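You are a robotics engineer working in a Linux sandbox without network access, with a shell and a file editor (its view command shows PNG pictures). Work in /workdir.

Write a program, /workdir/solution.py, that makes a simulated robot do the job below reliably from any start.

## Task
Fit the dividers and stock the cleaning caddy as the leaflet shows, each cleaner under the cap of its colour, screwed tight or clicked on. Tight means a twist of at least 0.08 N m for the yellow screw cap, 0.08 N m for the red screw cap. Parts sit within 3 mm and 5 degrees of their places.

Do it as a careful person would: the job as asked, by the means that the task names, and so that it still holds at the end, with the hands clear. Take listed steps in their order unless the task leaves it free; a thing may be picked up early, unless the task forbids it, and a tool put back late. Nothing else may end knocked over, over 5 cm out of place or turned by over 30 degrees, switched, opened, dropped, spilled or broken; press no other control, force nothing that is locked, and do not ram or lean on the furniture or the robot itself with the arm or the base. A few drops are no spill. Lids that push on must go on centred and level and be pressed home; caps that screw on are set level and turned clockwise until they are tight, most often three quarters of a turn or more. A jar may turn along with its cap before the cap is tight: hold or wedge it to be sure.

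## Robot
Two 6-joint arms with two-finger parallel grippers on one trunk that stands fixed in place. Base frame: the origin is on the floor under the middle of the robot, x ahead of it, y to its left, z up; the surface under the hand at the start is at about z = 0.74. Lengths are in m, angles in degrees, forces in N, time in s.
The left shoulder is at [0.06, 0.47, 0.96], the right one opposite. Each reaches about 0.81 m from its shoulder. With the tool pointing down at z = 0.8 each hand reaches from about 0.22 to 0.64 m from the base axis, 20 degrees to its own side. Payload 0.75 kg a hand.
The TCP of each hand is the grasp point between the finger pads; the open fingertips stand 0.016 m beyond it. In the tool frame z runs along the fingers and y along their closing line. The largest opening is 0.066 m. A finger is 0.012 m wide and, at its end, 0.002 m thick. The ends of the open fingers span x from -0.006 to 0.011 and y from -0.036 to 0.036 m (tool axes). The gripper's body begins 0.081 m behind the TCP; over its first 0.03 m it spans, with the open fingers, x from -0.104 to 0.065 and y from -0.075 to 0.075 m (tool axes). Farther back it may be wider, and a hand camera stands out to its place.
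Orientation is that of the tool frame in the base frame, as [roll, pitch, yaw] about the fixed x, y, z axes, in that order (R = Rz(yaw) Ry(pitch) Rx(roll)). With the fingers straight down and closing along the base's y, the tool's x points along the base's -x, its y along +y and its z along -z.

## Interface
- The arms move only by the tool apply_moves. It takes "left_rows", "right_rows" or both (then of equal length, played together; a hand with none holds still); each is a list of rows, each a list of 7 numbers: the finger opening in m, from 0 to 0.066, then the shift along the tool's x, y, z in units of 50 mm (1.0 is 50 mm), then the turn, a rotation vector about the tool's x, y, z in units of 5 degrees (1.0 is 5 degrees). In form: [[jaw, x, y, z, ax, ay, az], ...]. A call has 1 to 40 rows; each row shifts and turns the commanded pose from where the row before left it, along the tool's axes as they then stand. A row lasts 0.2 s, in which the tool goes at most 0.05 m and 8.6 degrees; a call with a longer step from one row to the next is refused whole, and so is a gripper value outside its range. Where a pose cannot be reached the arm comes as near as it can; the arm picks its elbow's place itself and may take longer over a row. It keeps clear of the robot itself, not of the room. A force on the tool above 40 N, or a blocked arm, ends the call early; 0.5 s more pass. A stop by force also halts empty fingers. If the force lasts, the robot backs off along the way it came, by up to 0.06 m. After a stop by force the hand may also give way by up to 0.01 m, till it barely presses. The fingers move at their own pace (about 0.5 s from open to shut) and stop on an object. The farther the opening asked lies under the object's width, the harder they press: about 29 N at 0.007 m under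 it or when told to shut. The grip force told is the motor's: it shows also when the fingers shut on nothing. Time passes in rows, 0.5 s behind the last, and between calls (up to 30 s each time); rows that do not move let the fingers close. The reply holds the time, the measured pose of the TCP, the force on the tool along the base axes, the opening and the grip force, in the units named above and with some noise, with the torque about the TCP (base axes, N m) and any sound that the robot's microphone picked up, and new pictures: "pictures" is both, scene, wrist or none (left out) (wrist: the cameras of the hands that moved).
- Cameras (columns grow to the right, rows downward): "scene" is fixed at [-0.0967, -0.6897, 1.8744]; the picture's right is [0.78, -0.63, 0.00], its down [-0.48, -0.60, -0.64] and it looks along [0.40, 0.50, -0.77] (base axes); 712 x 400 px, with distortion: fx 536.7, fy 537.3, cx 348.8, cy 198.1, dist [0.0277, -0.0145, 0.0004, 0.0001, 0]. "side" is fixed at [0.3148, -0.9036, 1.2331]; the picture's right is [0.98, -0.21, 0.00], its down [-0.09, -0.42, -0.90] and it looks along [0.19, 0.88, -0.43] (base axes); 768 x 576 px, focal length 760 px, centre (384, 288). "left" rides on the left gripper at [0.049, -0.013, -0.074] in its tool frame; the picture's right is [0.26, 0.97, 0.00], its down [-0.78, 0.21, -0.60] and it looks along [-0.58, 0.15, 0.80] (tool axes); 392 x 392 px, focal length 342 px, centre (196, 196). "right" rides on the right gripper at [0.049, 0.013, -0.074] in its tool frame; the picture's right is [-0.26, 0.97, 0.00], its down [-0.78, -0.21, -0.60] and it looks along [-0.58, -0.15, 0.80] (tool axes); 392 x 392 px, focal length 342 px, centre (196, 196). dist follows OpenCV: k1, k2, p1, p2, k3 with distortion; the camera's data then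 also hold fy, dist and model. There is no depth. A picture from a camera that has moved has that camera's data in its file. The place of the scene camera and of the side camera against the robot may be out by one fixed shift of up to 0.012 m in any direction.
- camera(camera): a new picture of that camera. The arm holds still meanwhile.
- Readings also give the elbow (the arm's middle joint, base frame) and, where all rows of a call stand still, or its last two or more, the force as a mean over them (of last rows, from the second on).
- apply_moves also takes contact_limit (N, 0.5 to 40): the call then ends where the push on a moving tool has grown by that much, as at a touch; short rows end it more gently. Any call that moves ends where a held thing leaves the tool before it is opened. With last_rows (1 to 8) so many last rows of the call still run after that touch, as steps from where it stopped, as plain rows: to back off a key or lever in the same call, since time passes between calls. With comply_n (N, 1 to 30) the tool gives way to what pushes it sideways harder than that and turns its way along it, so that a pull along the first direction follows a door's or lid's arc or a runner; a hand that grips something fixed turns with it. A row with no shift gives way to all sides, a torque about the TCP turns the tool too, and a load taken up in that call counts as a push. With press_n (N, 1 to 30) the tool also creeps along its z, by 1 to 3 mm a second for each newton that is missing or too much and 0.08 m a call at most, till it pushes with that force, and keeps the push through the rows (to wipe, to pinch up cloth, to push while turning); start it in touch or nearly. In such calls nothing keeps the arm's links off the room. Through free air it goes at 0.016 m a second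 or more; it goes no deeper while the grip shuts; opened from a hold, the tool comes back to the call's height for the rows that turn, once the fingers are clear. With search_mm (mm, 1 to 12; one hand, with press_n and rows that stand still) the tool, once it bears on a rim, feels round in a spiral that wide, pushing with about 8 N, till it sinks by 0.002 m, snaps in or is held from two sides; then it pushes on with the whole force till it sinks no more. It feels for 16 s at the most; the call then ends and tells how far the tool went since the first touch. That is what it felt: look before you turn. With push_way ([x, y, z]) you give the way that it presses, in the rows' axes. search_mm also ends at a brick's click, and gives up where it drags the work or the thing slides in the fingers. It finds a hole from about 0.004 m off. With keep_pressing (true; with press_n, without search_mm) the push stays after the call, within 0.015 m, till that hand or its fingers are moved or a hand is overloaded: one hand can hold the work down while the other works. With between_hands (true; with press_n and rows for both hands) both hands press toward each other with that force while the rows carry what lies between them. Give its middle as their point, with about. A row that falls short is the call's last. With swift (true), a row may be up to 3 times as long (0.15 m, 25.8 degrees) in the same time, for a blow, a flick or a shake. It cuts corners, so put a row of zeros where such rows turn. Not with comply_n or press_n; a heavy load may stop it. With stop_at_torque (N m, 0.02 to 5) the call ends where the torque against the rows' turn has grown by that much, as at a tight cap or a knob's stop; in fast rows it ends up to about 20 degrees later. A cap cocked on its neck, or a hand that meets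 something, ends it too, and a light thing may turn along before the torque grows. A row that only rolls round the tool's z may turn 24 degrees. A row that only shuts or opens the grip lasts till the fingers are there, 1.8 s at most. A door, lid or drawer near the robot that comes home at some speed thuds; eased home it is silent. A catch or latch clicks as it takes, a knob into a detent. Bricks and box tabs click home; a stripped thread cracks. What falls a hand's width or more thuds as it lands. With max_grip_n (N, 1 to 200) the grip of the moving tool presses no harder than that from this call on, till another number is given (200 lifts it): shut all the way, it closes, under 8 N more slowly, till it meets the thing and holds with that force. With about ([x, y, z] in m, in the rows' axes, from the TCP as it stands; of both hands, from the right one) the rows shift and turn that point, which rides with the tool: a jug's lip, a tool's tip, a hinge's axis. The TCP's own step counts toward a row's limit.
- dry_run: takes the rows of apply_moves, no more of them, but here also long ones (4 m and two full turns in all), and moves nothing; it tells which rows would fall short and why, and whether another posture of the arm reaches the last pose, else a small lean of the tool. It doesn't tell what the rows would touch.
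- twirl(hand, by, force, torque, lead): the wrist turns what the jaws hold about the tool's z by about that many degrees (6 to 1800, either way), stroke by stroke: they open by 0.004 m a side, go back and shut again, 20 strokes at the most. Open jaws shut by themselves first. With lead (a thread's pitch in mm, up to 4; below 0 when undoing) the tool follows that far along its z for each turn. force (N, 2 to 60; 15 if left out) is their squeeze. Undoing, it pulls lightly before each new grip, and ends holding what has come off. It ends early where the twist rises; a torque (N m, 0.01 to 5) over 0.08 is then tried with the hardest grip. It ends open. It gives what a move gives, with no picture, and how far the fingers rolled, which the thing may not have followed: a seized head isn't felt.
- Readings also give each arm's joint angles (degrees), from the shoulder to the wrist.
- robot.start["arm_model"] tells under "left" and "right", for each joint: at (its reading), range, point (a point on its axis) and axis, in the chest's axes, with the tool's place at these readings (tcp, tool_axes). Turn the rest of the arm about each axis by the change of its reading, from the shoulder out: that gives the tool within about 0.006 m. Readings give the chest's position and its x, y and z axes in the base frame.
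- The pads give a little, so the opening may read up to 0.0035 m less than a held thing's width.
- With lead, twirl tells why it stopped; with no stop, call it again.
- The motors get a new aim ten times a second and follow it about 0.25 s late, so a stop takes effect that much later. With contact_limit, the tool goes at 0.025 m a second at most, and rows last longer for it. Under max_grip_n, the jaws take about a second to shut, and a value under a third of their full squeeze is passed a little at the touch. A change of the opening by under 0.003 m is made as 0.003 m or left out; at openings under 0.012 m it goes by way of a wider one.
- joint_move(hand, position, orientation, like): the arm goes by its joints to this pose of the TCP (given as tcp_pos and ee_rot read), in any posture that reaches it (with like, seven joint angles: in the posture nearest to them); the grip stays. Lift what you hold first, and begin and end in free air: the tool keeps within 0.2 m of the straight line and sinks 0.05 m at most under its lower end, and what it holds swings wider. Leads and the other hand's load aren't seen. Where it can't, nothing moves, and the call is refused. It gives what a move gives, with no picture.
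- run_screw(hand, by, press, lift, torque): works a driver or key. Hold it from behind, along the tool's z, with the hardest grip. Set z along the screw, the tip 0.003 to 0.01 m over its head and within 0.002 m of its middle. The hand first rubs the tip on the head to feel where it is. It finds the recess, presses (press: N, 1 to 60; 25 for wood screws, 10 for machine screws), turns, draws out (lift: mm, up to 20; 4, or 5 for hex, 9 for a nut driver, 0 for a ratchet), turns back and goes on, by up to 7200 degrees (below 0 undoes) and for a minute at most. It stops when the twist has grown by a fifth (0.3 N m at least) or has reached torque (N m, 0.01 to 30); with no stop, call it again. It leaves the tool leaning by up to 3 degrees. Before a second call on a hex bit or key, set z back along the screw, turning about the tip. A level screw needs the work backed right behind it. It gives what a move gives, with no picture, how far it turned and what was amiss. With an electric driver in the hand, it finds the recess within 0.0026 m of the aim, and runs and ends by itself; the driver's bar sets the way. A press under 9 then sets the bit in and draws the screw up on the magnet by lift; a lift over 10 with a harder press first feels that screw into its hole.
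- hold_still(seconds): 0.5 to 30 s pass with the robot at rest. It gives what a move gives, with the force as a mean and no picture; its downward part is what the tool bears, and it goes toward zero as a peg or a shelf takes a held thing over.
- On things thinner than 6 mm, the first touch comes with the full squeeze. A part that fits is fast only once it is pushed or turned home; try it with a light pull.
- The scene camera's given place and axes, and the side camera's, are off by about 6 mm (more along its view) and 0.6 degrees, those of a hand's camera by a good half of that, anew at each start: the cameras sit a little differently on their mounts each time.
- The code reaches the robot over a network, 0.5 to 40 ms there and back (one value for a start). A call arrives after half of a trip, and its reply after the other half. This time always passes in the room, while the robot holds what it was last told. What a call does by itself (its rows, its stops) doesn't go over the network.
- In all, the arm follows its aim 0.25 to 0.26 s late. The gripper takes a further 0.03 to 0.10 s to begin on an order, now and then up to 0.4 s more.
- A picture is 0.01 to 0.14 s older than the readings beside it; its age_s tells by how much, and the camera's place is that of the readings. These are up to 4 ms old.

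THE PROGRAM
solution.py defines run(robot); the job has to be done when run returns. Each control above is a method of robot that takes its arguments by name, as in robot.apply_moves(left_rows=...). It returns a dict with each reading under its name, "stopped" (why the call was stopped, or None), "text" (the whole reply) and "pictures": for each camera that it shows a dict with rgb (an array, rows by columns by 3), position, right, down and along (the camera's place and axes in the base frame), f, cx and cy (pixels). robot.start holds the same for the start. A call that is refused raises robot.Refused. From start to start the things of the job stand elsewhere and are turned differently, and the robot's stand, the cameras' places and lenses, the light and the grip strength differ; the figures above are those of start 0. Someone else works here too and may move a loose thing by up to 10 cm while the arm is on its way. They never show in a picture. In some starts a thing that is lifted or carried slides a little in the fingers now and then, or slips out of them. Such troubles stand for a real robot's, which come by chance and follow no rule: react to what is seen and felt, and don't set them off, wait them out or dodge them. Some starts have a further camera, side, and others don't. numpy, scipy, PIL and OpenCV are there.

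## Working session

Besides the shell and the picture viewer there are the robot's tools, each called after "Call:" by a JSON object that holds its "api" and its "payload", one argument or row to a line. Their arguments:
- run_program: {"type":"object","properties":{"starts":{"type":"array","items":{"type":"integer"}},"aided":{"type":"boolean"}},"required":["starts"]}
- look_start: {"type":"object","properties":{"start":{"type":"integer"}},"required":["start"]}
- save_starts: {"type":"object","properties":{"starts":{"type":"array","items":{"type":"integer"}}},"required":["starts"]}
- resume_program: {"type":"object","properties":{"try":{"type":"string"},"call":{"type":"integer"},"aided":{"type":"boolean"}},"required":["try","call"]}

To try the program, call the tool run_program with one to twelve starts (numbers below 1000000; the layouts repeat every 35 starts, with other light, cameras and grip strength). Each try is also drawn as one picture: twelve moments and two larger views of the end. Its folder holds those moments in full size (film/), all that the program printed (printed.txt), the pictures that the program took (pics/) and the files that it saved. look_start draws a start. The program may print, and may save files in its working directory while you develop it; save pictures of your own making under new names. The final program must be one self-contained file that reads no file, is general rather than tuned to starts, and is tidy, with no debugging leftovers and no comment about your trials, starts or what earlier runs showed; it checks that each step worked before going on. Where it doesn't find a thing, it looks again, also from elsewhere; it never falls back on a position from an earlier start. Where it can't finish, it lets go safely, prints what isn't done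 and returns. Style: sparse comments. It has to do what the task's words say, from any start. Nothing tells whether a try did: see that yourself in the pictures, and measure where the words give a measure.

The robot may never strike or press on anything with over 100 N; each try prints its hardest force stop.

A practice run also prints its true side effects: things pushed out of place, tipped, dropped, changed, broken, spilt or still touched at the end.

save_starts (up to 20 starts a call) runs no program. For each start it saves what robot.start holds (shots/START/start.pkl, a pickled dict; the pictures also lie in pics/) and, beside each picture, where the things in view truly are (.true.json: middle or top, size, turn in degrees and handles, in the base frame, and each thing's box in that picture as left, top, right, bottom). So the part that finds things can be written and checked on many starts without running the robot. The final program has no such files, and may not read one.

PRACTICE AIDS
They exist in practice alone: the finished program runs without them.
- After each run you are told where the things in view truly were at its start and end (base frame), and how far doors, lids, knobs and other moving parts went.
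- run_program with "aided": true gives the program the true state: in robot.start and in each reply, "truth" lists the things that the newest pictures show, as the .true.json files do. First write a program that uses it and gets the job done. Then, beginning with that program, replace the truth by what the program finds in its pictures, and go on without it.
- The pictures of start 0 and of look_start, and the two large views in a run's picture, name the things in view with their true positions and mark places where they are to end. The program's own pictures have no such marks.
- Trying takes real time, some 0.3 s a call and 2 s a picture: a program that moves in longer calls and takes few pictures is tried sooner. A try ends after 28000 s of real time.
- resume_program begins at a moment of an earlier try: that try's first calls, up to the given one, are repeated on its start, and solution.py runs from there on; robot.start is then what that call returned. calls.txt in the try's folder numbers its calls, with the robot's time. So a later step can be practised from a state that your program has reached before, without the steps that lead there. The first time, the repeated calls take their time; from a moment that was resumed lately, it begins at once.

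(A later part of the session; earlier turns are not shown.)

Call:
{"api": "run_program", "payload": {
  "starts": [7025,7026,7027,7028,7029,7030,7031,7032,7033,7034,7035,7036]
}}

```text
start 7025: the program ran to its end; ended at 985 s after 633 calls; force stops 0; side effects: none; picture: runs/074_start7025/film.png
truly, at the start (base frame, m): cleaning caddy middle [0.515, -0.082, 0.771], turned -162.0 degrees; long divider middle [0.718, 0.17, 0.772], turned -90.0 degrees; short divider middle [0.678, 0.17, 0.772], turned -90.0 degrees; short divider middle [0.638, 0.17, 0.772], turned -90.0 degrees; yellow bottle middle [0.542, -0.455, 0.8], turned -90.0 degrees; blue can middle [0.542, -0.295, 0.807], turned -90.0 degrees; orange can middle [0.638, -0.375, 0.807], turned -90.0 degrees; green shaker middle [0.638, -0.455, 0.792], turned -90.0 degrees; purple shaker middle [0.638, -0.295, 0.792], turned -90.0 degrees; red bottle middle [0.542, -0.375, 0.8], turned -90.0 degrees; yellow screw cap middle [0.498, 0.17, 0.753], turned -90.0 degrees; blue spray cap middle [0.576, 0.092, 0.76], turned -90.0 degrees; orange spray cap middle [0.498, 0.248, 0.76], turned -90.0 degrees; green shaker lid middle [0.576, 0.17, 0.751], turned -90.0 degrees; purple shaker lid middle [0.498, 0.092, 0.751], turned -90.0 degrees; red screw cap middle [0.576, 0.248, 0.753], turned -90.0 degrees
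truly, at the end (base frame, m): cleaning caddy middle [0.296, 0.036, 0.771], turned -90.0 degrees; long divider middle [0.296, 0.036, 0.772], turned -90.0 degrees; short divider middle [0.296, 0.002, 0.772], turned -180.0 degrees; short divider middle [0.296, 0.07, 0.772], turned -180.0 degrees; yellow bottle middle [0.328, 0.105, 0.8], turned -89.0 degrees; blue can middle [0.329, 0.036, 0.807], turned -90.0 degrees; orange can middle [0.33, -0.032, 0.807], turned -91.0 degrees; green shaker middle [0.261, 0.104, 0.792], turned -87.0 degrees; purple shaker middle [0.261, 0.036, 0.792], turned -91.0 degrees; red bottle middle [0.263, -0.033, 0.8], turned -90.0 degrees; yellow screw cap middle [0.328, 0.105, 0.852], turned -64.0 degrees; blue spray cap middle [0.329, 0.036, 0.86], turned -85.0 degrees; orange spray cap middle [0.33, -0.032, 0.86], turned -100.0 degrees; green shaker lid middle [0.261, 0.104, 0.838], turned -86.0 degrees; purple shaker lid middle [0.261, 0.036, 0.838], turned -83.0 degrees; red screw cap middle [0.263, -0.033, 0.852], turned -4.0 degrees
the caddy is stocked

start 7026: the program ran to its end; ended at 1121 s after 791 calls; force stops 0; side effects: none; picture: runs/074_start7026/film.png
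truly, at the start (base frame, m): cleaning caddy middle [0.553, -0.112, 0.771], turned -14.0 degrees; long divider middle [0.668, 0.17, 0.772], turned -90.0 degrees; short divider middle [0.628, 0.17, 0.772], turned -90.0 degrees; short divider middle [0.588, 0.17, 0.772], turned -90.0 degrees; yellow bottle middle [0.492, -0.455, 0.8], turned -90.0 degrees; blue can middle [0.492, -0.295, 0.807], turned -90.0 degrees; orange can middle [0.588, -0.375, 0.807], turned -90.0 degrees; green shaker middle [0.588, -0.455, 0.792], turned -90.0 degrees; purple shaker middle [0.588, -0.295, 0.792], turned -90.0 degrees; red bottle middle [0.492, -0.375, 0.8], turned -90.0 degrees; yellow screw cap middle [0.451, 0.337, 0.749], turned 144.0 degrees; blue spray cap middle [0.526, 0.092, 0.76], turned -90.0 degrees; orange spray cap middle [0.448, 0.23, 0.76], turned -94.0 degrees; green shaker lid middle [0.526, 0.17, 0.751], turned -90.0 degrees; purple shaker lid middle [0.448, 0.092, 0.751], turned -90.0 degrees; red screw cap middle [0.526, 0.248, 0.753], turned -90.0 degrees
truly, at the end (base frame, m): cleaning caddy middle [0.309, 0.038, 0.771], turned -90.0 degrees; long divider middle [0.309, 0.038, 0.772], turned -90.0 degrees; short divider middle [0.309, 0.004, 0.772], turned 179.0 degrees; short divider middle [0.309, 0.072, 0.772], turned 180.0 degrees; yellow bottle middle [0.342, 0.107, 0.8], turned -90.0 degrees; blue can middle [0.342, 0.038, 0.807], turned -90.0 degrees; orange can middle [0.342, -0.031, 0.807], turned -88.0 degrees; green shaker middle [0.275, 0.108, 0.792], turned -90.0 degrees; purple shaker middle [0.274, 0.04, 0.792], turned -90.0 degrees; red bottle middle [0.275, -0.029, 0.8], turned -90.0 degrees; yellow screw cap middle [0.342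, 0.107, 0.852], turned 139.0 degrees; blue spray cap middle [0.342, 0.038, 0.86], turned -88.0 degrees; orange spray cap middle [0.342, -0.031, 0.86], turned -108.0 degrees; green shaker lid middle [0.275, 0.108, 0.838], turned -88.0 degrees; purple shaker lid middle [0.274, 0.04, 0.838], turned -91.0 degrees; red screw cap middle [0.275, -0.029, 0.852], turned -5.0 degrees
trouble: the short divider 1 is not down in its place
trouble: the red cap does not come over its place
trouble: the red cap does not sit level on the red bottle
the caddy is stocked

start 7027: the program ran to its end; ended at 1020 s after 671 calls; force stops 0; side effects: none; picture: runs/074_start7027/film.png
truly, at the start (base frame, m): cleaning caddy middle [0.504, -0.113, 0.771], turned 165.0 degrees; long divider middle [0.718, 0.17, 0.772], turned -90.0 degrees; short divider middle [0.678, 0.17, 0.772], turned -90.0 degrees; short divider middle [0.638, 0.17, 0.772], turned -90.0 degrees; yellow bottle middle [0.535, -0.449, 0.8], turned -92.0 degrees; blue can middle [0.539, -0.289, 0.807], turned -92.0 degrees; orange can middle [0.633, -0.371, 0.807], turned -92.0 degrees; green shaker middle [0.631, -0.451, 0.792], turned -92.0 degrees; purple shaker middle [0.635, -0.291, 0.792], turned -92.0 degrees; red bottle middle [0.537, -0.369, 0.8], turned -92.0 degrees; yellow screw cap middle [0.466, 0.334, 0.749], turned -10.0 degrees; blue spray cap middle [0.576, 0.092, 0.76], turned -90.0 degrees; orange spray cap middle [0.498, 0.209, 0.76], turned -173.0 degrees; green shaker lid middle [0.576, 0.17, 0.751], turned -90.0 degrees; purple shaker lid middle [0.498, 0.092, 0.751], turned -90.0 degrees; red screw cap middle [0.576, 0.248, 0.753], turned -90.0 degrees
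truly, at the end (base frame, m): cleaning caddy middle [0.298, 0.036, 0.771], turned -90.0 degrees; long divider middle [0.298, 0.036, 0.772], turned -90.0 degrees; short divider middle [0.298, 0.002, 0.772], turned -180.0 degrees; short divider middle [0.298, 0.07, 0.772], turned 180.0 degrees; yellow bottle middle [0.33, 0.106, 0.8], turned -90.0 degrees; blue can middle [0.332, 0.036, 0.807], turned -90.0 degrees; orange can middle [0.332, -0.033, 0.807], turned -93.0 degrees; green shaker middle [0.263, 0.106, 0.792], turned -92.0 degrees; purple shaker middle [0.264, 0.037, 0.792], turned -91.0 degrees; red bottle middle [0.266, -0.034, 0.8], turned -90.0 degrees; yellow screw cap middle [0.33, 0.106, 0.852], turned -9.0 degrees; blue spray cap middle [0.332, 0.036, 0.86], turned -84.0 degrees; orange spray cap middle [0.332, -0.033, 0.86], turned 179.0 degrees; green shaker lid middle [0.263, 0.106, 0.838], turned -89.0 degrees; purple shaker lid middle [0.264, 0.037, 0.838], turned -82.0 degrees; red screw cap middle [0.266, -0.034, 0.852], turned -5.0 degrees
the caddy is stocked

start 7028: the program ran to its end; ended at 1233 s after 910 calls; force stops 0; side effects: none; picture: runs/074_start7028/film.png
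truly, at the start (base frame, m): cleaning caddy middle [0.555, -0.136, 0.771], turned 171.0 degrees; long divider middle [0.668, 0.17, 0.772], turned -90.0 degrees; short divider middle [0.628, 0.17, 0.772], turned -90.0 degrees; short divider middle [0.588, 0.17, 0.772], turned -90.0 degrees; yellow bottle middle [0.492, -0.455, 0.8], turned -90.0 degrees; blue can middle [0.492, -0.295, 0.807], turned -90.0 degrees; orange can middle [0.588, -0.375, 0.807], turned -90.0 degrees; green shaker middle [0.588, -0.455, 0.792], turned -90.0 degrees; purple shaker middle [0.588, -0.295, 0.792], turned -90.0 degrees; red bottle middle [0.492, -0.375, 0.8], turned -90.0 degrees; yellow screw cap middle [0.446, 0.161, 0.753], turned -63.0 degrees; blue spray cap middle [0.526, 0.092, 0.76], turned -90.0 degrees; orange spray cap middle [0.433, 0.337, 0.756], turned -58.0 degrees; green shaker lid middle [0.526, 0.17, 0.751], turned -90.0 degrees; purple shaker lid middle [0.448, 0.092, 0.751], turned -90.0 degrees; red screw cap middle [0.526, 0.248, 0.753], turned -90.0 degrees
truly, at the end (base frame, m): cleaning caddy middle [0.299, 0.034, 0.771], turned -92.0 degrees; long divider middle [0.3, 0.034, 0.772], turned -92.0 degrees; short divider middle [0.298, 0.0, 0.772], turned 178.0 degrees; short divider middle [0.301, 0.068, 0.772], turned 178.0 degrees; yellow bottle middle [0.336, 0.1, 0.8], turned -91.0 degrees; blue can middle [0.333, 0.032, 0.807], turned -90.0 degrees; orange can middle [0.331, -0.037, 0.807], turned -89.0 degrees; green shaker middle [0.268, 0.105, 0.792], turned -90.0 degrees; purple shaker middle [0.265, 0.037, 0.792], turned -91.0 degrees; red bottle middle [0.262, -0.034, 0.8], turned -92.0 degrees; yellow screw cap middle [0.336, 0.1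, 0.852], turned -32.0 degrees; blue spray cap middle [0.333, 0.032, 0.86], turned -88.0 degrees; orange spray cap middle [0.331, -0.037, 0.86], turned -90.0 degrees; green shaker lid middle [0.268, 0.105, 0.838], turned -92.0 degrees; purple shaker lid middle [0.265, 0.037, 0.838], turned -87.0 degrees; red screw cap middle [0.262, -0.034, 0.852], turned 5.0 degrees
trouble: the long divider is not down in its place
trouble: stopped on the way: stopped in row 21 (left hand): the held thing left the tool; the commanded pose is now the measured one
the short divider 2 slipped out
trouble: the orange can is not in the middle of its cell
the caddy is stocked

start 7029: the program ran to its end; ended at 1040 s after 712 calls; force stops 0; side effects: none; picture: runs/074_start7029/film.png
truly, at the start (base frame, m): cleaning caddy middle [0.448, -0.096, 0.771], turned -148.0 degrees; long divider middle [0.668, 0.17, 0.772], turned -90.0 degrees; short divider middle [0.628, 0.17, 0.772], turned -90.0 degrees; short divider middle [0.588, 0.17, 0.772], turned -90.0 degrees; yellow bottle middle [0.492, -0.455, 0.8], turned -90.0 degrees; blue can middle [0.492, -0.295, 0.807], turned -90.0 degrees; orange can middle [0.588, -0.375, 0.807], turned -90.0 degrees; green shaker middle [0.588, -0.455, 0.792], turned -90.0 degrees; purple shaker middle [0.588, -0.295, 0.792], turned -90.0 degrees; red bottle middle [0.492, -0.375, 0.8], turned -90.0 degrees; yellow screw cap middle [0.448, 0.17, 0.753], turned -90.0 degrees; blue spray cap middle [0.526, 0.092, 0.76], turned -90.0 degrees; orange spray cap middle [0.448, 0.248, 0.76], turned -90.0 degrees; green shaker lid middle [0.526, 0.17, 0.751], turned -90.0 degrees; purple shaker lid middle [0.448, 0.092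, 0.751], turned -90.0 degrees; red screw cap middle [0.526, 0.248, 0.753], turned -90.0 degrees
truly, at the end (base frame, m): cleaning caddy middle [0.297, 0.044, 0.771], turned -92.0 degrees; long divider middle [0.297, 0.044, 0.772], turned -92.0 degrees; short divider middle [0.296, 0.01, 0.772], turned 178.0 degrees; short divider middle [0.298, 0.078, 0.772], turned 178.0 degrees; yellow bottle middle [0.333, 0.113, 0.8], turned -92.0 degrees; blue can middle [0.331, 0.044, 0.807], turned -90.0 degrees; orange can middle [0.328, -0.026, 0.807], turned -90.0 degrees; green shaker middle [0.265, 0.114, 0.792], turned -89.0 degrees; purple shaker middle [0.263, 0.045, 0.792], turned -90.0 degrees; red bottle middle [0.26, -0.023, 0.8], turned -92.0 degrees; yellow screw cap middle [0.333, 0.113, 0.852], turned -65.0 degrees; blue spray cap middle [0.331, 0.044, 0.86], turned -89.0 degrees; orange spray cap middle [0.328, -0.026, 0.86], turned -89.0 degrees; green shaker lid middle [0.265, 0.114, 0.838], turned -89.0 degrees; purple shaker lid middle [0.263, 0.045, 0.838], turned -90.0 degrees; red screw cap middle [0.26, -0.023, 0.852], turned -10.0 degrees
trouble: the long divider is not down in its place
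trouble: stopped on the way: stopped in row 4 (right hand): the held thing left the tool; the commanded pose is now the measured one
the yellow bottle slipped out
the caddy is stocked

start 7030: the program ran to its end; ended at 1025 s after 698 calls; force stops 0; side effects: none; picture: runs/074_start7030/film.png
truly, at the start (base frame, m): cleaning caddy middle [0.52, -0.1, 0.771], turned -90.0 degrees; long divider middle [0.668, 0.17, 0.772], turned -90.0 degrees; short divider middle [0.628, 0.17, 0.772], turned -90.0 degrees; short divider middle [0.588, 0.17, 0.772], turned -90.0 degrees; yellow bottle middle [0.492, -0.455, 0.8], turned -90.0 degrees; blue can middle [0.492, -0.295, 0.807], turned -90.0 degrees; orange can middle [0.588, -0.375, 0.807], turned -90.0 degrees; green shaker middle [0.588, -0.455, 0.792], turned -90.0 degrees; purple shaker middle [0.588, -0.295, 0.792], turned -90.0 degrees; red bottle middle [0.492, -0.375, 0.8], turned -90.0 degrees; yellow screw cap middle [0.448, 0.329, 0.749], turned 51.0 degrees; blue spray cap middle [0.526, 0.092, 0.76], turned -90.0 degrees; orange spray cap middle [0.448, 0.248, 0.76], turned -90.0 degrees; green shaker lid middle [0.526, 0.17, 0.751], turned -90.0 degrees; purple shaker lid middle [0.448, 0.092, 0.751], turned -90.0 degrees; red screw cap middle [0.526, 0.248, 0.753], turned -90.0 degrees
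truly, at the end (base frame, m): cleaning caddy middle [0.302, 0.031, 0.771], turned -90.0 degrees; long divider middle [0.303, 0.031, 0.772], turned -90.0 degrees; short divider middle [0.302, -0.003, 0.772], turned 180.0 degrees; short divider middle [0.302, 0.065, 0.772], turned 0.0 degrees; yellow bottle middle [0.336, 0.101, 0.8], turned -89.0 degrees; blue can middle [0.336, 0.032, 0.807], turned -90.0 degrees; orange can middle [0.336, -0.036, 0.807], turned -91.0 degrees; green shaker middle [0.268, 0.101, 0.792], turned -90.0 degrees; purple shaker middle [0.269, 0.03, 0.792], turned -89.0 degrees; red bottle middle [0.269, -0.037, 0.8], turned -89.0 degrees; yellow screw cap middle [0.336, 0.101, 0.852], turned 77.0 degrees; blue spray cap middle [0.336, 0.032, 0.86], turned -87.0 degrees; orange spray cap middle [0.336, -0.036, 0.86], turned -106.0 degrees; green shaker lid middle [0.268, 0.101, 0.838], turned -90.0 degrees; purple shaker lid middle [0.269, 0.03, 0.838], turned -89.0 degrees; red screw cap middle [0.269, -0.037, 0.852], turned -8.0 degrees
the caddy is stocked

start 7031: the program ran to its end; ended at 1016 s after 678 calls; force stops 0; side effects: none; picture: runs/074_start7031/film.png
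truly, at the start (base frame, m): cleaning caddy middle [0.448, -0.124, 0.771], turned -172.0 degrees; long divider middle [0.668, 0.17, 0.772], turned -90.0 degrees; short divider middle [0.628, 0.17, 0.772], turned -90.0 degrees; short divider middle [0.588, 0.17, 0.772], turned -90.0 degrees; yellow bottle middle [0.482, -0.45, 0.8], turned -89.0 degrees; blue can middle [0.481, -0.29, 0.807], turned -89.0 degrees; orange can middle [0.577, -0.369, 0.807], turned -89.0 degrees; green shaker middle [0.578, -0.449, 0.792], turned -89.0 degrees; purple shaker middle [0.577, -0.289, 0.792], turned -89.0 degrees; red bottle middle [0.481, -0.37, 0.8], turned -89.0 degrees; yellow screw cap middle [0.429, 0.341, 0.749], turned -66.0 degrees; blue spray cap middle [0.526, 0.092, 0.76], turned -90.0 degrees; orange spray cap middle [0.452, 0.193, 0.76], turned 179.0 degrees; green shaker lid middle [0.526, 0.17, 0.751], turned -90.0 degrees; purple shaker lid middle [0.448, 0.092, 0.751], turned -90.0 degrees; red screw cap middle [0.526, 0.248, 0.753], turned -90.0 degrees
truly, at the end (base frame, m): cleaning caddy middle [0.297, 0.038, 0.771], turned -90.0 degrees; long divider middle [0.298, 0.038, 0.772], turned -90.0 degrees; short divider middle [0.298, 0.004, 0.772], turned -180.0 degrees; short divider middle [0.297, 0.072, 0.772], turned -180.0 degrees; yellow bottle middle [0.33, 0.107, 0.8], turned -90.0 degrees; blue can middle [0.33, 0.037, 0.807], turned -89.0 degrees; orange can middle [0.332, -0.031, 0.807], turned -90.0 degrees; green shaker middle [0.263, 0.107, 0.792], turned -88.0 degrees; purple shaker middle [0.263, 0.037, 0.792], turned -91.0 degrees; red bottle middle [0.264, -0.03, 0.8], turned -90.0 degrees; yellow screw cap middle [0.33, 0.107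, 0.852], turned -81.0 degrees; blue spray cap middle [0.33, 0.037, 0.86], turned -87.0 degrees; orange spray cap middle [0.332, -0.031, 0.86], turned 179.0 degrees; green shaker lid middle [0.263, 0.107, 0.838], turned -86.0 degrees; purple shaker lid middle [0.263, 0.037, 0.838], turned -75.0 degrees; red screw cap middle [0.264, -0.03, 0.852], turned -10.0 degrees
trouble: the long divider is not down in its place
the caddy is stocked

start 7032: the program ran to its end; ended at 1014 s after 682 calls; force stops 0; side effects: none; picture: runs/074_start7032/film.png
truly, at the start (base frame, m): cleaning caddy middle [0.46, -0.081, 0.771], turned -18.0 degrees; long divider middle [0.668, 0.17, 0.772], turned -90.0 degrees; short divider middle [0.628, 0.17, 0.772], turned -90.0 degrees; short divider middle [0.588, 0.17, 0.772], turned -90.0 degrees; yellow bottle middle [0.492, -0.455, 0.8], turned -90.0 degrees; blue can middle [0.492, -0.295, 0.807], turned -90.0 degrees; orange can middle [0.588, -0.375, 0.807], turned -90.0 degrees; green shaker middle [0.588, -0.455, 0.792], turned -90.0 degrees; purple shaker middle [0.588, -0.295, 0.792], turned -90.0 degrees; red bottle middle [0.492, -0.375, 0.8], turned -90.0 degrees; yellow screw cap middle [0.448, 0.17, 0.753], turned -90.0 degrees; blue spray cap middle [0.526, 0.092, 0.76], turned -90.0 degrees; orange spray cap middle [0.427, 0.34, 0.756], turned 116.0 degrees; green shaker lid middle [0.526, 0.17, 0.751], turned -90.0 degrees; purple shaker lid middle [0.448, 0.092, 0.751], turned -90.0 degrees; red screw cap middle [0.526, 0.248, 0.753], turned -90.0 degrees
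truly, at the end (base frame, m): cleaning caddy middle [0.291, 0.039, 0.771], turned -92.0 degrees; long divider middle [0.292, 0.039, 0.772], turned -92.0 degrees; short divider middle [0.291, 0.005, 0.772], turned 178.0 degrees; short divider middle [0.292, 0.073, 0.772], turned 178.0 degrees; yellow bottle middle [0.327, 0.106, 0.8], turned -93.0 degrees; blue can middle [0.326, 0.038, 0.807], turned -89.0 degrees; orange can middle [0.324, -0.03, 0.807], turned -89.0 degrees; green shaker middle [0.26, 0.108, 0.792], turned -88.0 degrees; purple shaker middle [0.257, 0.04, 0.792], turned -90.0 degrees; red bottle middle [0.255, -0.03, 0.8], turned -91.0 degrees; yellow screw cap middle [0.327, 0.106, 0.852], turned -91.0 degrees; blue spray cap middle [0.326, 0.038, 0.86], turned -87.0 degrees; orange spray cap middle [0.324, -0.03, 0.86], turned 116.0 degrees; green shaker lid middle [0.26, 0.108, 0.838], turned -86.0 degrees; purple shaker lid middle [0.257, 0.04, 0.838], turned -89.0 degrees; red screw cap middle [0.255, -0.03, 0.852], turned 24.0 degrees
trouble: the orange cap is not where it was
the caddy is stocked

start 7033: the program ran to its end; ended at 1075 s after 700 calls; force stops 0; side effects: none; picture: runs/074_start7033/film.png
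truly, at the start (base frame, m): cleaning caddy middle [0.491, -0.093, 0.771], turned 155.0 degrees; long divider middle [0.668, 0.17, 0.772], turned -90.0 degrees; short divider middle [0.628, 0.17, 0.772], turned -90.0 degrees; short divider middle [0.588, 0.17, 0.772], turned -90.0 degrees; yellow bottle middle [0.492, -0.455, 0.8], turned -90.0 degrees; blue can middle [0.492, -0.295, 0.807], turned -90.0 degrees; orange can middle [0.588, -0.375, 0.807], turned -90.0 degrees; green shaker middle [0.588, -0.455, 0.792], turned -90.0 degrees; purple shaker middle [0.588, -0.295, 0.792], turned -90.0 degrees; red bottle middle [0.492, -0.375, 0.8], turned -90.0 degrees; yellow screw cap middle [0.448, 0.17, 0.753], turned -90.0 degrees; blue spray cap middle [0.526, 0.092, 0.76], turned -90.0 degrees; orange spray cap middle [0.448, 0.248, 0.76], turned -90.0 degrees; green shaker lid middle [0.526, 0.17, 0.751], turned -90.0 degrees; purple shaker lid middle [0.448, 0.092, 0.751], turned -90.0 degrees; red screw cap middle [0.526, 0.248, 0.753], turned -90.0 degrees
truly, at the end (base frame, m): cleaning caddy middle [0.295, 0.04, 0.771], turned -88.0 degrees; long divider middle [0.295, 0.04, 0.772], turned -88.0 degrees; short divider middle [0.296, 0.006, 0.772], turned -178.0 degrees; short divider middle [0.294, 0.074, 0.772], turned -178.0 degrees; yellow bottle middle [0.327, 0.109, 0.8], turned -89.0 degrees; blue can middle [0.328, 0.042, 0.807], turned -88.0 degrees; orange can middle [0.331, -0.027, 0.807], turned -89.0 degrees; green shaker middle [0.259, 0.108, 0.792], turned -89.0 degrees; purple shaker middle [0.261, 0.039, 0.792], turned -89.0 degrees; red bottle middle [0.263, -0.03, 0.8], turned -89.0 degrees; yellow screw cap middle [0.327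, 0.109, 0.852], turned -64.0 degrees; blue spray cap middle [0.328, 0.042, 0.86], turned -88.0 degrees; orange spray cap middle [0.331, -0.027, 0.86], turned -89.0 degrees; green shaker lid middle [0.259, 0.108, 0.838], turned -91.0 degrees; purple shaker lid middle [0.261, 0.039, 0.838], turned -75.0 degrees; red screw cap middle [0.263, -0.03, 0.852], turned -10.0 degrees
trouble: stopped on the way: stopped in row 3 (left hand): the held thing left the tool; the commanded pose is now the measured one
the short divider 1 slipped out
trouble: stopped on the way: stopped in row 3 (right hand): the held thing left the tool; the commanded pose is now the measured one
the yellow bottle slipped out
the caddy is stocked

start 7034: the program ran to its end; ended at 1031 s after 699 calls; force stops 0; side effects: none; picture: runs/074_start7034/film.png
truly, at the start (base frame, m): cleaning caddy middle [0.485, -0.114, 0.771], turned -169.0 degrees; long divider middle [0.668, 0.17, 0.772], turned -90.0 degrees; short divider middle [0.628, 0.17, 0.772], turned -90.0 degrees; short divider middle [0.588, 0.17, 0.772], turned -90.0 degrees; yellow bottle middle [0.492, -0.455, 0.8], turned -90.0 degrees; blue can middle [0.492, -0.295, 0.807], turned -90.0 degrees; orange can middle [0.588, -0.375, 0.807], turned -90.0 degrees; green shaker middle [0.588, -0.455, 0.792], turned -90.0 degrees; purple shaker middle [0.588, -0.295, 0.792], turned -90.0 degrees; red bottle middle [0.492, -0.375, 0.8], turned -90.0 degrees; yellow screw cap middle [0.448, 0.17, 0.753], turned -90.0 degrees; blue spray cap middle [0.526, 0.092, 0.76], turned -90.0 degrees; orange spray cap middle [0.447, 0.338, 0.756], turned 36.0 degrees; green shaker lid middle [0.526, 0.17, 0.751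], turned -90.0 degrees; purple shaker lid middle [0.448, 0.092, 0.751], turned -90.0 degrees; red screw cap middle [0.526, 0.248, 0.753], turned -90.0 degrees
truly, at the end (base frame, m): cleaning caddy middle [0.296, 0.045, 0.771], turned -90.0 degrees; long divider middle [0.296, 0.045, 0.772], turned -90.0 degrees; short divider middle [0.296, 0.011, 0.772], turned 180.0 degrees; short divider middle [0.296, 0.079, 0.772], turned 180.0 degrees; yellow bottle middle [0.329, 0.114, 0.8], turned -90.0 degrees; blue can middle [0.33, 0.046, 0.807], turned -89.0 degrees; orange can middle [0.33, -0.023, 0.807], turned -91.0 degrees; green shaker middle [0.261, 0.115, 0.792], turned -90.0 degrees; purple shaker middle [0.262, 0.046, 0.792], turned -93.0 degrees; red bottle middle [0.261, -0.024, 0.8], turned -90.0 degrees; yellow screw cap middle [0.329, 0.114, 0.852], turned -70.0 degrees; blue spray cap middle [0.33, 0.046, 0.86], turned -89.0 degrees; orange spray cap middle [0.33, -0.023, 0.86], turned 22.0 degrees; green shaker lid middle [0.261, 0.115, 0.838], turned -88.0 degrees; purple shaker lid middle [0.262, 0.046, 0.838], turned -89.0 degrees; red screw cap middle [0.261, -0.024, 0.852], turned 4.0 degrees
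the caddy is stocked

start 7035: the program ran to its end; ended at 1108 s after 775 calls; force stops 0; side effects: none; picture: runs/074_start7035/film.png
truly, at the start (base frame, m): cleaning caddy middle [0.539, -0.099, 0.771], turned 0.0 degrees; long divider middle [0.668, 0.17, 0.772], turned -90.0 degrees; short divider middle [0.628, 0.17, 0.772], turned -90.0 degrees; short divider middle [0.588, 0.17, 0.772], turned -90.0 degrees; yellow bottle middle [0.492, -0.455, 0.8], turned -90.0 degrees; blue can middle [0.492, -0.295, 0.807], turned -90.0 degrees; orange can middle [0.588, -0.375, 0.807], turned -90.0 degrees; green shaker middle [0.588, -0.455, 0.792], turned -90.0 degrees; purple shaker middle [0.588, -0.295, 0.792], turned -90.0 degrees; red bottle middle [0.492, -0.375, 0.8], turned -90.0 degrees; yellow screw cap middle [0.448, 0.17, 0.753], turned -90.0 degrees; blue spray cap middle [0.526, 0.092, 0.76], turned -90.0 degrees; orange spray cap middle [0.435, 0.338, 0.756], turned -67.0 degrees; green shaker lid middle [0.526, 0.17, 0.751], turned -90.0 degrees; purple shaker lid middle [0.448, 0.092, 0.751], turned -90.0 degrees; red screw cap middle [0.526, 0.248, 0.753], turned -90.0 degrees
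truly, at the end (base frame, m): cleaning caddy middle [0.298, 0.033, 0.771], turned -91.0 degrees; long divider middle [0.299, 0.033, 0.772], turned -91.0 degrees; short divider middle [0.298, -0.001, 0.772], turned 179.0 degrees; short divider middle [0.299, 0.067, 0.772], turned 179.0 degrees; yellow bottle middle [0.333, 0.101, 0.8], turned -91.0 degrees; blue can middle [0.332, 0.033, 0.807], turned -91.0 degrees; orange can middle [0.332, -0.036, 0.807], turned -90.0 degrees; green shaker middle [0.265, 0.104, 0.792], turned -90.0 degrees; purple shaker middle [0.263, 0.034, 0.792], turned -94.0 degrees; red bottle middle [0.263, -0.035, 0.8], turned -91.0 degrees; yellow screw cap middle [0.333, 0.101, 0.852], turned -63.0 degrees; blue spray cap middle [0.332, 0.033, 0.86], turned -89.0 degrees; orange spray cap middle [0.332, -0.036, 0.86], turned -84.0 degrees; green shaker lid middle [0.265, 0.104, 0.838], turned -90.0 degrees; purple shaker lid middle [0.263, 0.034, 0.838], turned -91.0 degrees; red screw cap middle [0.263, -0.035, 0.852], turned 5.0 degrees
trouble: the red cap does not sit level on the red bottle
the caddy is stocked

start 7036: the program ran to its end; ended at 1250 s after 836 calls; force stops 0; side effects: none; picture: runs/074_start7036/film.png
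truly, at the start (base frame, m): cleaning caddy middle [0.561, -0.128, 0.771], turned 16.0 degrees; long divider middle [0.668, 0.17, 0.772], turned -90.0 degrees; short divider middle [0.628, 0.17, 0.772], turned -90.0 degrees; short divider middle [0.588, 0.17, 0.772], turned -90.0 degrees; yellow bottle middle [0.492, -0.455, 0.8], turned -90.0 degrees; blue can middle [0.492, -0.295, 0.807], turned -90.0 degrees; orange can middle [0.588, -0.375, 0.807], turned -90.0 degrees; green shaker middle [0.588, -0.455, 0.792], turned -90.0 degrees; purple shaker middle [0.588, -0.295, 0.792], turned -90.0 degrees; red bottle middle [0.492, -0.375, 0.8], turned -90.0 degrees; yellow screw cap middle [0.448, 0.17, 0.753], turned -90.0 degrees; blue spray cap middle [0.526, 0.092, 0.76], turned -90.0 degrees; orange spray cap middle [0.448, 0.248, 0.76], turned -90.0 degrees; green shaker lid middle [0.526, 0.17, 0.751], turned -90.0 degrees; purple shaker lid middle [0.448, 0.092, 0.751], turned -90.0 degrees; red screw cap middle [0.526, 0.248, 0.753], turned -90.0 degrees
truly, at the end (base frame, m): cleaning caddy middle [0.298, 0.037, 0.771], turned -92.0 degrees; long divider middle [0.299, 0.037, 0.772], turned -92.0 degrees; short divider middle [0.297, 0.003, 0.772], turned 178.0 degrees; short divider middle [0.3, 0.072, 0.772], turned 178.0 degrees; yellow bottle middle [0.334, 0.107, 0.8], turned -91.0 degrees; blue can middle [0.333, 0.037, 0.807], turned -91.0 degrees; orange can middle [0.329, -0.032, 0.807], turned -95.0 degrees; green shaker middle [0.266, 0.108, 0.792], turned -88.0 degrees; purple shaker middle [0.265, 0.04, 0.792], turned -91.0 degrees; red bottle middle [0.262, -0.029, 0.8], turned -92.0 degrees; yellow screw cap middle [0.334, 0.107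, 0.852], turned -75.0 degrees; blue spray cap middle [0.333, 0.037, 0.86], turned -90.0 degrees; orange spray cap middle [0.329, -0.032, 0.86], turned -94.0 degrees; green shaker lid middle [0.266, 0.108, 0.838], turned -90.0 degrees; purple shaker lid middle [0.265, 0.04, 0.838], turned -91.0 degrees; red screw cap middle [0.262, -0.029, 0.852], turned -10.0 degrees
trouble: the yellow bottle is not seen where it should be
trouble: the yellow bottle is not seen where it should be
the caddy is stocked
```

```bash
cd /workdir && cat bias.py; ls ends; cat ends/069.txt | head -3; ls runs/074_start7025
```

```text
import numpy as np,sys
np.set_printoptions(precision=2,suppress=True)
D=np.vstack([np.loadtxt(f,ndmin=2) for f in sys.argv[1:]]);out=[]
P=np.array([(0,0),(34.5,0),(-34.5,0),(-69,34),(0,34),(69,34),(-69,-34),(0,-34),(69,-34)])
for r in D:
    a=np.radians(r[3]);R=np.array([[np.cos(a),np.sin(a)],[-np.sin(a),np.cos(a)]]);X=r[4:].reshape(-1,2)
    c=(r[1:3]+X[0]+X[1]+X[2])/4
    out.append((X-c)@R.T-P);print(int(r[0]),np.linalg.norm(out[-1],axis=1))
out=np.array(out)
for n,m,s in zip('long s1 s2 yellow blue orange green purple red'.split(),out.mean(0),out.std(0)): print(n,m,s)
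045.txt
052.txt
058.txt
062.txt
069.txt
7013 297 50 -90 298 51 297 16 298 85 331 120 332 51 331 -19 263 119 263 51 263 -19
7014 297 36 -90 297 36 296 2 297 70 330 104 331 36 331 -33 263 106 263 38 262 -33
7015 291 27 -90 291 27 291 -7 291 61 324 97 325 29 324 -41 257 95 256 28 256 -42
calls.txt
film
film.png
pics
printed.txt
solution.py
```

```bash
cd /workdir && cat > ends/074.txt <<E
7025 296 36 -90 296 36 296 2 296 70 328 105 329 36 330 -32 261 104 261 36 263 -33
7026 309 38 -90 309 38 309 4 309 72 342 107 342 38 342 -31 275 108 274 40 275 -29
7027 298 36 -90 298 36 298 2 298 70 330 106 332 36 332 -33 263 106 264 37 266 -34
7028 299 34 -92 300 34 298 0 301 68 336 100 333 32 331 -37 268 105 265 37 262 -34
7029 297 44 -92 297 44 296 10 298 78 333 113 331 44 328 -26 265 114 263 45 260 -23
7030 302 31 -90 303 31 302 -3 302 65 336 101 336 32 336 -36 268 101 269 30 269 -37
7031 297 38 -90 298 38 298 4 297 72 330 107 330 37 332 -31 263 107 263 37 264 -30
7032 291 39 -92 292 39 291 5 292 73 327 106 326 38 324 -30 260 108 257 40 255 -30
7033 295 40 -88 295 40 296 6 294 74 327 109 328 42 331 -27 259 108 261 39 263 -30
7034 296 45 -90 296 45 296 11 296 79 329 114 330 46 330 -23 261 115 262 46 261 -24
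7035 298 33 -91 299 33 298 -1 299 67 333 101 332 33 332 -36 265 104 263 34 263 -35
7036 298 37 -92 299 37 297 3 300 72 334 107 333 37 329 -32 266 108 265 40 262 -29
E
python3 bias.py ends/074.txt; for s in 7025 7026 7027 7028 7029 7030 7031 7032 7033 7034 7035 7036; do echo == $s; grep -n twirl runs/074_start$s/calls.txt | cut -c1-260; done
```

```text
7025 [0.   0.5  0.5  2.   1.   1.   1.41 1.   1.  ]
7026 [0.   0.5  0.5  1.   1.   1.   1.   2.24 2.  ]
7027 [0.   0.5  0.5  2.24 0.   0.   1.41 1.   2.24]
7028 [0.5  0.56 0.56 1.77 0.94 0.86 0.86 1.89 1.14]
7029 [0.   0.52 0.52 1.29 1.19 0.59 0.45 0.19 0.99]
7030 [0.75 0.56 0.56 1.03 1.03 2.02 1.03 1.25 1.25]
7031 [0.5  0.71 0.71 1.5  1.8  0.5  0.5  1.12 1.12]
7032 [0.5  0.85 0.85 1.18 0.55 1.47 1.15 0.55 1.23]
7033 [0.   0.52 0.52 1.22 1.27 0.86 0.45 0.19 0.45]
7034 [0.   0.5  0.5  1.   1.   1.   1.41 1.   1.  ]
7035 [0.5  0.51 0.51 0.8  0.77 0.92 1.58 1.56 0.5 ]
7036 [0.56 0.37 0.4  2.17 1.07 1.4  1.11 1.64 1.53]
long [0.02 0.27] [0.07 0.28]
s1 [-0.47  0.03] [0.08 0.29]
s2 [ 0.43 -0.08] [0.21 0.28]
yellow [-0.09 -0.84] [1.02 0.72]
blue [-0.33 -0.39] [0.7 0.6]
orange [-0.56 -0.1 ] [0.71 0.59]
green [-0.4  -0.44] [0.79 0.48]
purple [-0.46 -0.33] [0.97 0.62]
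red [-0.36  0.05] [0.92 0.85]
== 7025
336:336 461.4 s twirl
339:339 474.6 s twirl
342:342 488.0 s twirl
345:345 500.9 s twirl
348:348 513.6 s twirl
351:351 526.4 s twirl
354:354 539.1 s twirl
357:357 557.9 s twirl
360:360 572.6 s twirl
573:573 823.5 s twirl
576:576 836.4 s twirl
579:579 849.5 s twirl
582:582 862.2 s twirl
585:585 875.0 s twirl
588:588 887.7 s twirl
591:591 900.5 s twirl
594:594 922.0 s twirl
597:597 946.2 s twirl
== 7026
361:361 471.8 s twirl
364:364 484.7 s twirl
367:367 497.5 s twirl
370:370 510.5 s twirl
373:373 523.3 s twirl
376:376 536.2 s twirl
379:379 549.2 s twirl
382:382 570.8 s twirl
385:385 588.9 s twirl
731:731 962.6 s twirl
734:734 975.4 s twirl
737:737 988.2 s twirl
740:740 1001.0 s twirl
743:743 1013.9 s twirl
746:746 1026.7 s twirl
749:749 1039.8 s twirl
752:752 1064.4 s twirl
755:755 1080.0 s twirl
== 7027
362:362 470.4 s twirl
365:365 483.4 s twirl
368:368 496.5 s twirl
371:371 509.5 s twirl
374:374 522.5 s twirl
377:377 535.5 s twirl
380:380 548.7 s twirl
383:383 569.6 s twirl
386:386 586.4 s twirl
612:612 850.3 s twirl
615:615 863.3 s twirl
618:618 876.3 s twirl
621:621 889.3 s twirl
624:624 902.6 s twirl
627:627 915.7 s twirl
630:630 928.4 s twirl
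633:633 953.6 s twirl
636:636 975.6 s twirl
== 7028
367:367 480.1 s twirl
370:370 493.2 s twirl
373:373 505.9 s twirl
376:376 519.0 s twirl
379:379 532.2 s twirl
382:382 544.9 s twirl
385:385 557.5 s twirl
388:388 576.6 s twirl
391:391 591.6 s twirl
746:746 957.4 s twirl
749:749 970.6 s twirl
752:752 983.4 s twirl
755:755 996.4 s twirl
758:758 1009.1 s twirl
761:761 1022.6 s twirl
764:764 1035.3 s twirl
767:767 1055.8 s twirl
770:770 1070.7 s twirl
== 7029
359:359 482.1 s twirl
362:362 494.9 s twirl
365:365 507.6 s twirl
368:368 520.2 s twirl
371:371 533.0 s twirl
374:374 546.0 s twirl
377:377 559.1 s twirl
380:380 578.0 s twirl
383:383 592.3 s twirl
614:614 849.6 s twirl
617:617 862.6 s twirl
620:620 875.3 s twirl
623:623 888.0 s twirl
626:626 901.0 s twirl
629:629 913.9 s twirl
632:632 926.3 s twirl
635:635 945.6 s twirl
638:638 960.3 s twirl
== 7030
329:329 437.6 s twirl
332:332 450.4 s twirl
335:335 463.5 s twirl
338:338 476.6 s twirl
341:341 489.8 s twirl
344:344 502.9 s twirl
347:347 516.0 s twirl
350:350 536.7 s twirl
353:353 552.1 s twirl
587:587 806.5 s twirl
590:590 819.7 s twirl
593:593 832.8 s twirl
596:596 846.0 s twirl
599:599 859.1 s twirl
602:602 872.4 s twirl
605:605 886.1 s twirl
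608:608 906.8 s twirl
611:611 922.4 s twirl
== 7031
348:348 477.7 s twirl
351:351 490.4 s twirl
354:354 503.4 s twirl
357:357 516.1 s twirl
360:360 529.3 s twirl
363:363 542.2 s twirl
366:366 555.1 s twirl
369:369 575.0 s twirl
372:372 595.7 s twirl
614:614 850.3 s twirl
617:617 863.1 s twirl
620:620 875.9 s twirl
623:623 888.6 s twirl
626:626 901.3 s twirl
629:629 914.0 s twirl
632:632 926.8 s twirl
635:635 947.4 s twirl
638:638 975.2 s twirl
== 7032
319:319 442.9 s twirl
322:322 456.1 s twirl
325:325 469.1 s twirl
328:328 482.2 s twirl
331:331 495.2 s twirl
334:334 508.3 s twirl
337:337 521.3 s twirl
340:340 540.6 s twirl
343:343 556.4 s twirl
623:623 860.1 s twirl
626:626 873.1 s twirl
629:629 886.1 s twirl
632:632 899.6 s twirl
635:635 912.4 s twirl
638:638 925.6 s twirl
641:641 939.1 s twirl
644:644 960.0 s twirl
647:647 975.3 s twirl
== 7033
360:360 504.1 s twirl
363:363 517.4 s twirl
366:366 530.5 s twirl
369:369 543.5 s twirl
372:372 556.6 s twirl
375:375 569.6 s twirl
378:378 582.7 s twirl
381:381 602.7 s twirl
384:384 617.7 s twirl
644:644 901.8 s twirl
647:647 915.0 s twirl
650:650 928.0 s twirl
653:653 941.1 s twirl
656:656 954.2 s twirl
659:659 967.3 s twirl
662:662 981.0 s twirl
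665:665 1020.0 s twirl
668:668 1037.1 s twirl
== 7034
332:332 463.4 s twirl
335:335 476.7 s twirl
338:338 489.7 s twirl
341:341 502.8 s twirl
344:344 515.9 s twirl
347:347 528.6 s twirl
350:350 541.6 s twirl
353:353 561.7 s twirl
356:356 582.5 s twirl
595:595 827.0 s twirl
598:598 840.0 s twirl
601:601 853.0 s twirl
604:604 866.3 s twirl
607:607 879.6 s twirl
610:610 892.9 s twirl
613:613 906.4 s twirl
616:616 928.5 s twirl
619:619 946.0 s twirl
== 7035
367:367 493.5 s twirl
370:370 506.3 s twirl
373:373 519.1 s twirl
376:376 532.0 s twirl
379:379 544.8 s twirl
382:382 557.6 s twirl
385:385 570.6 s twirl
388:388 590.5 s twirl
391:391 611.1 s twirl
719:719 957.9 s twirl
722:722 970.7 s twirl
725:725 983.7 s twirl
728:728 996.5 s twirl
731:731 1009.3 s twirl
734:734 1022.5 s twirl
737:737 1035.3 s twirl
740:740 1053.1 s twirl
743:743 1069.7 s twirl
== 7036
357:357 486.0 s twirl
360:360 499.3 s twirl
363:363 512.5 s twirl
366:366 525.3 s twirl
369:369 538.0 s twirl
372:372 550.8 s twirl
375:375 563.6 s twirl
378:378 583.0 s twirl
381:381 597.8 s twirl
403:403 638.6 s twirl
406:406 653.4 s twirl
429:429 693.9 s twirl
432:432 709.3 s twirl
711:711 1021.5 s twirl
714:714 1034.5 s twirl
717:717 1047.3 s twirl
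720:720 1060.4 s twirl
723:723 1073.4 s twirl
726:726 1086.1 s twirl
729:729 1099.4 s twirl
732:732 1124.4 s twirl
735:735 1138.7 s twirl
```

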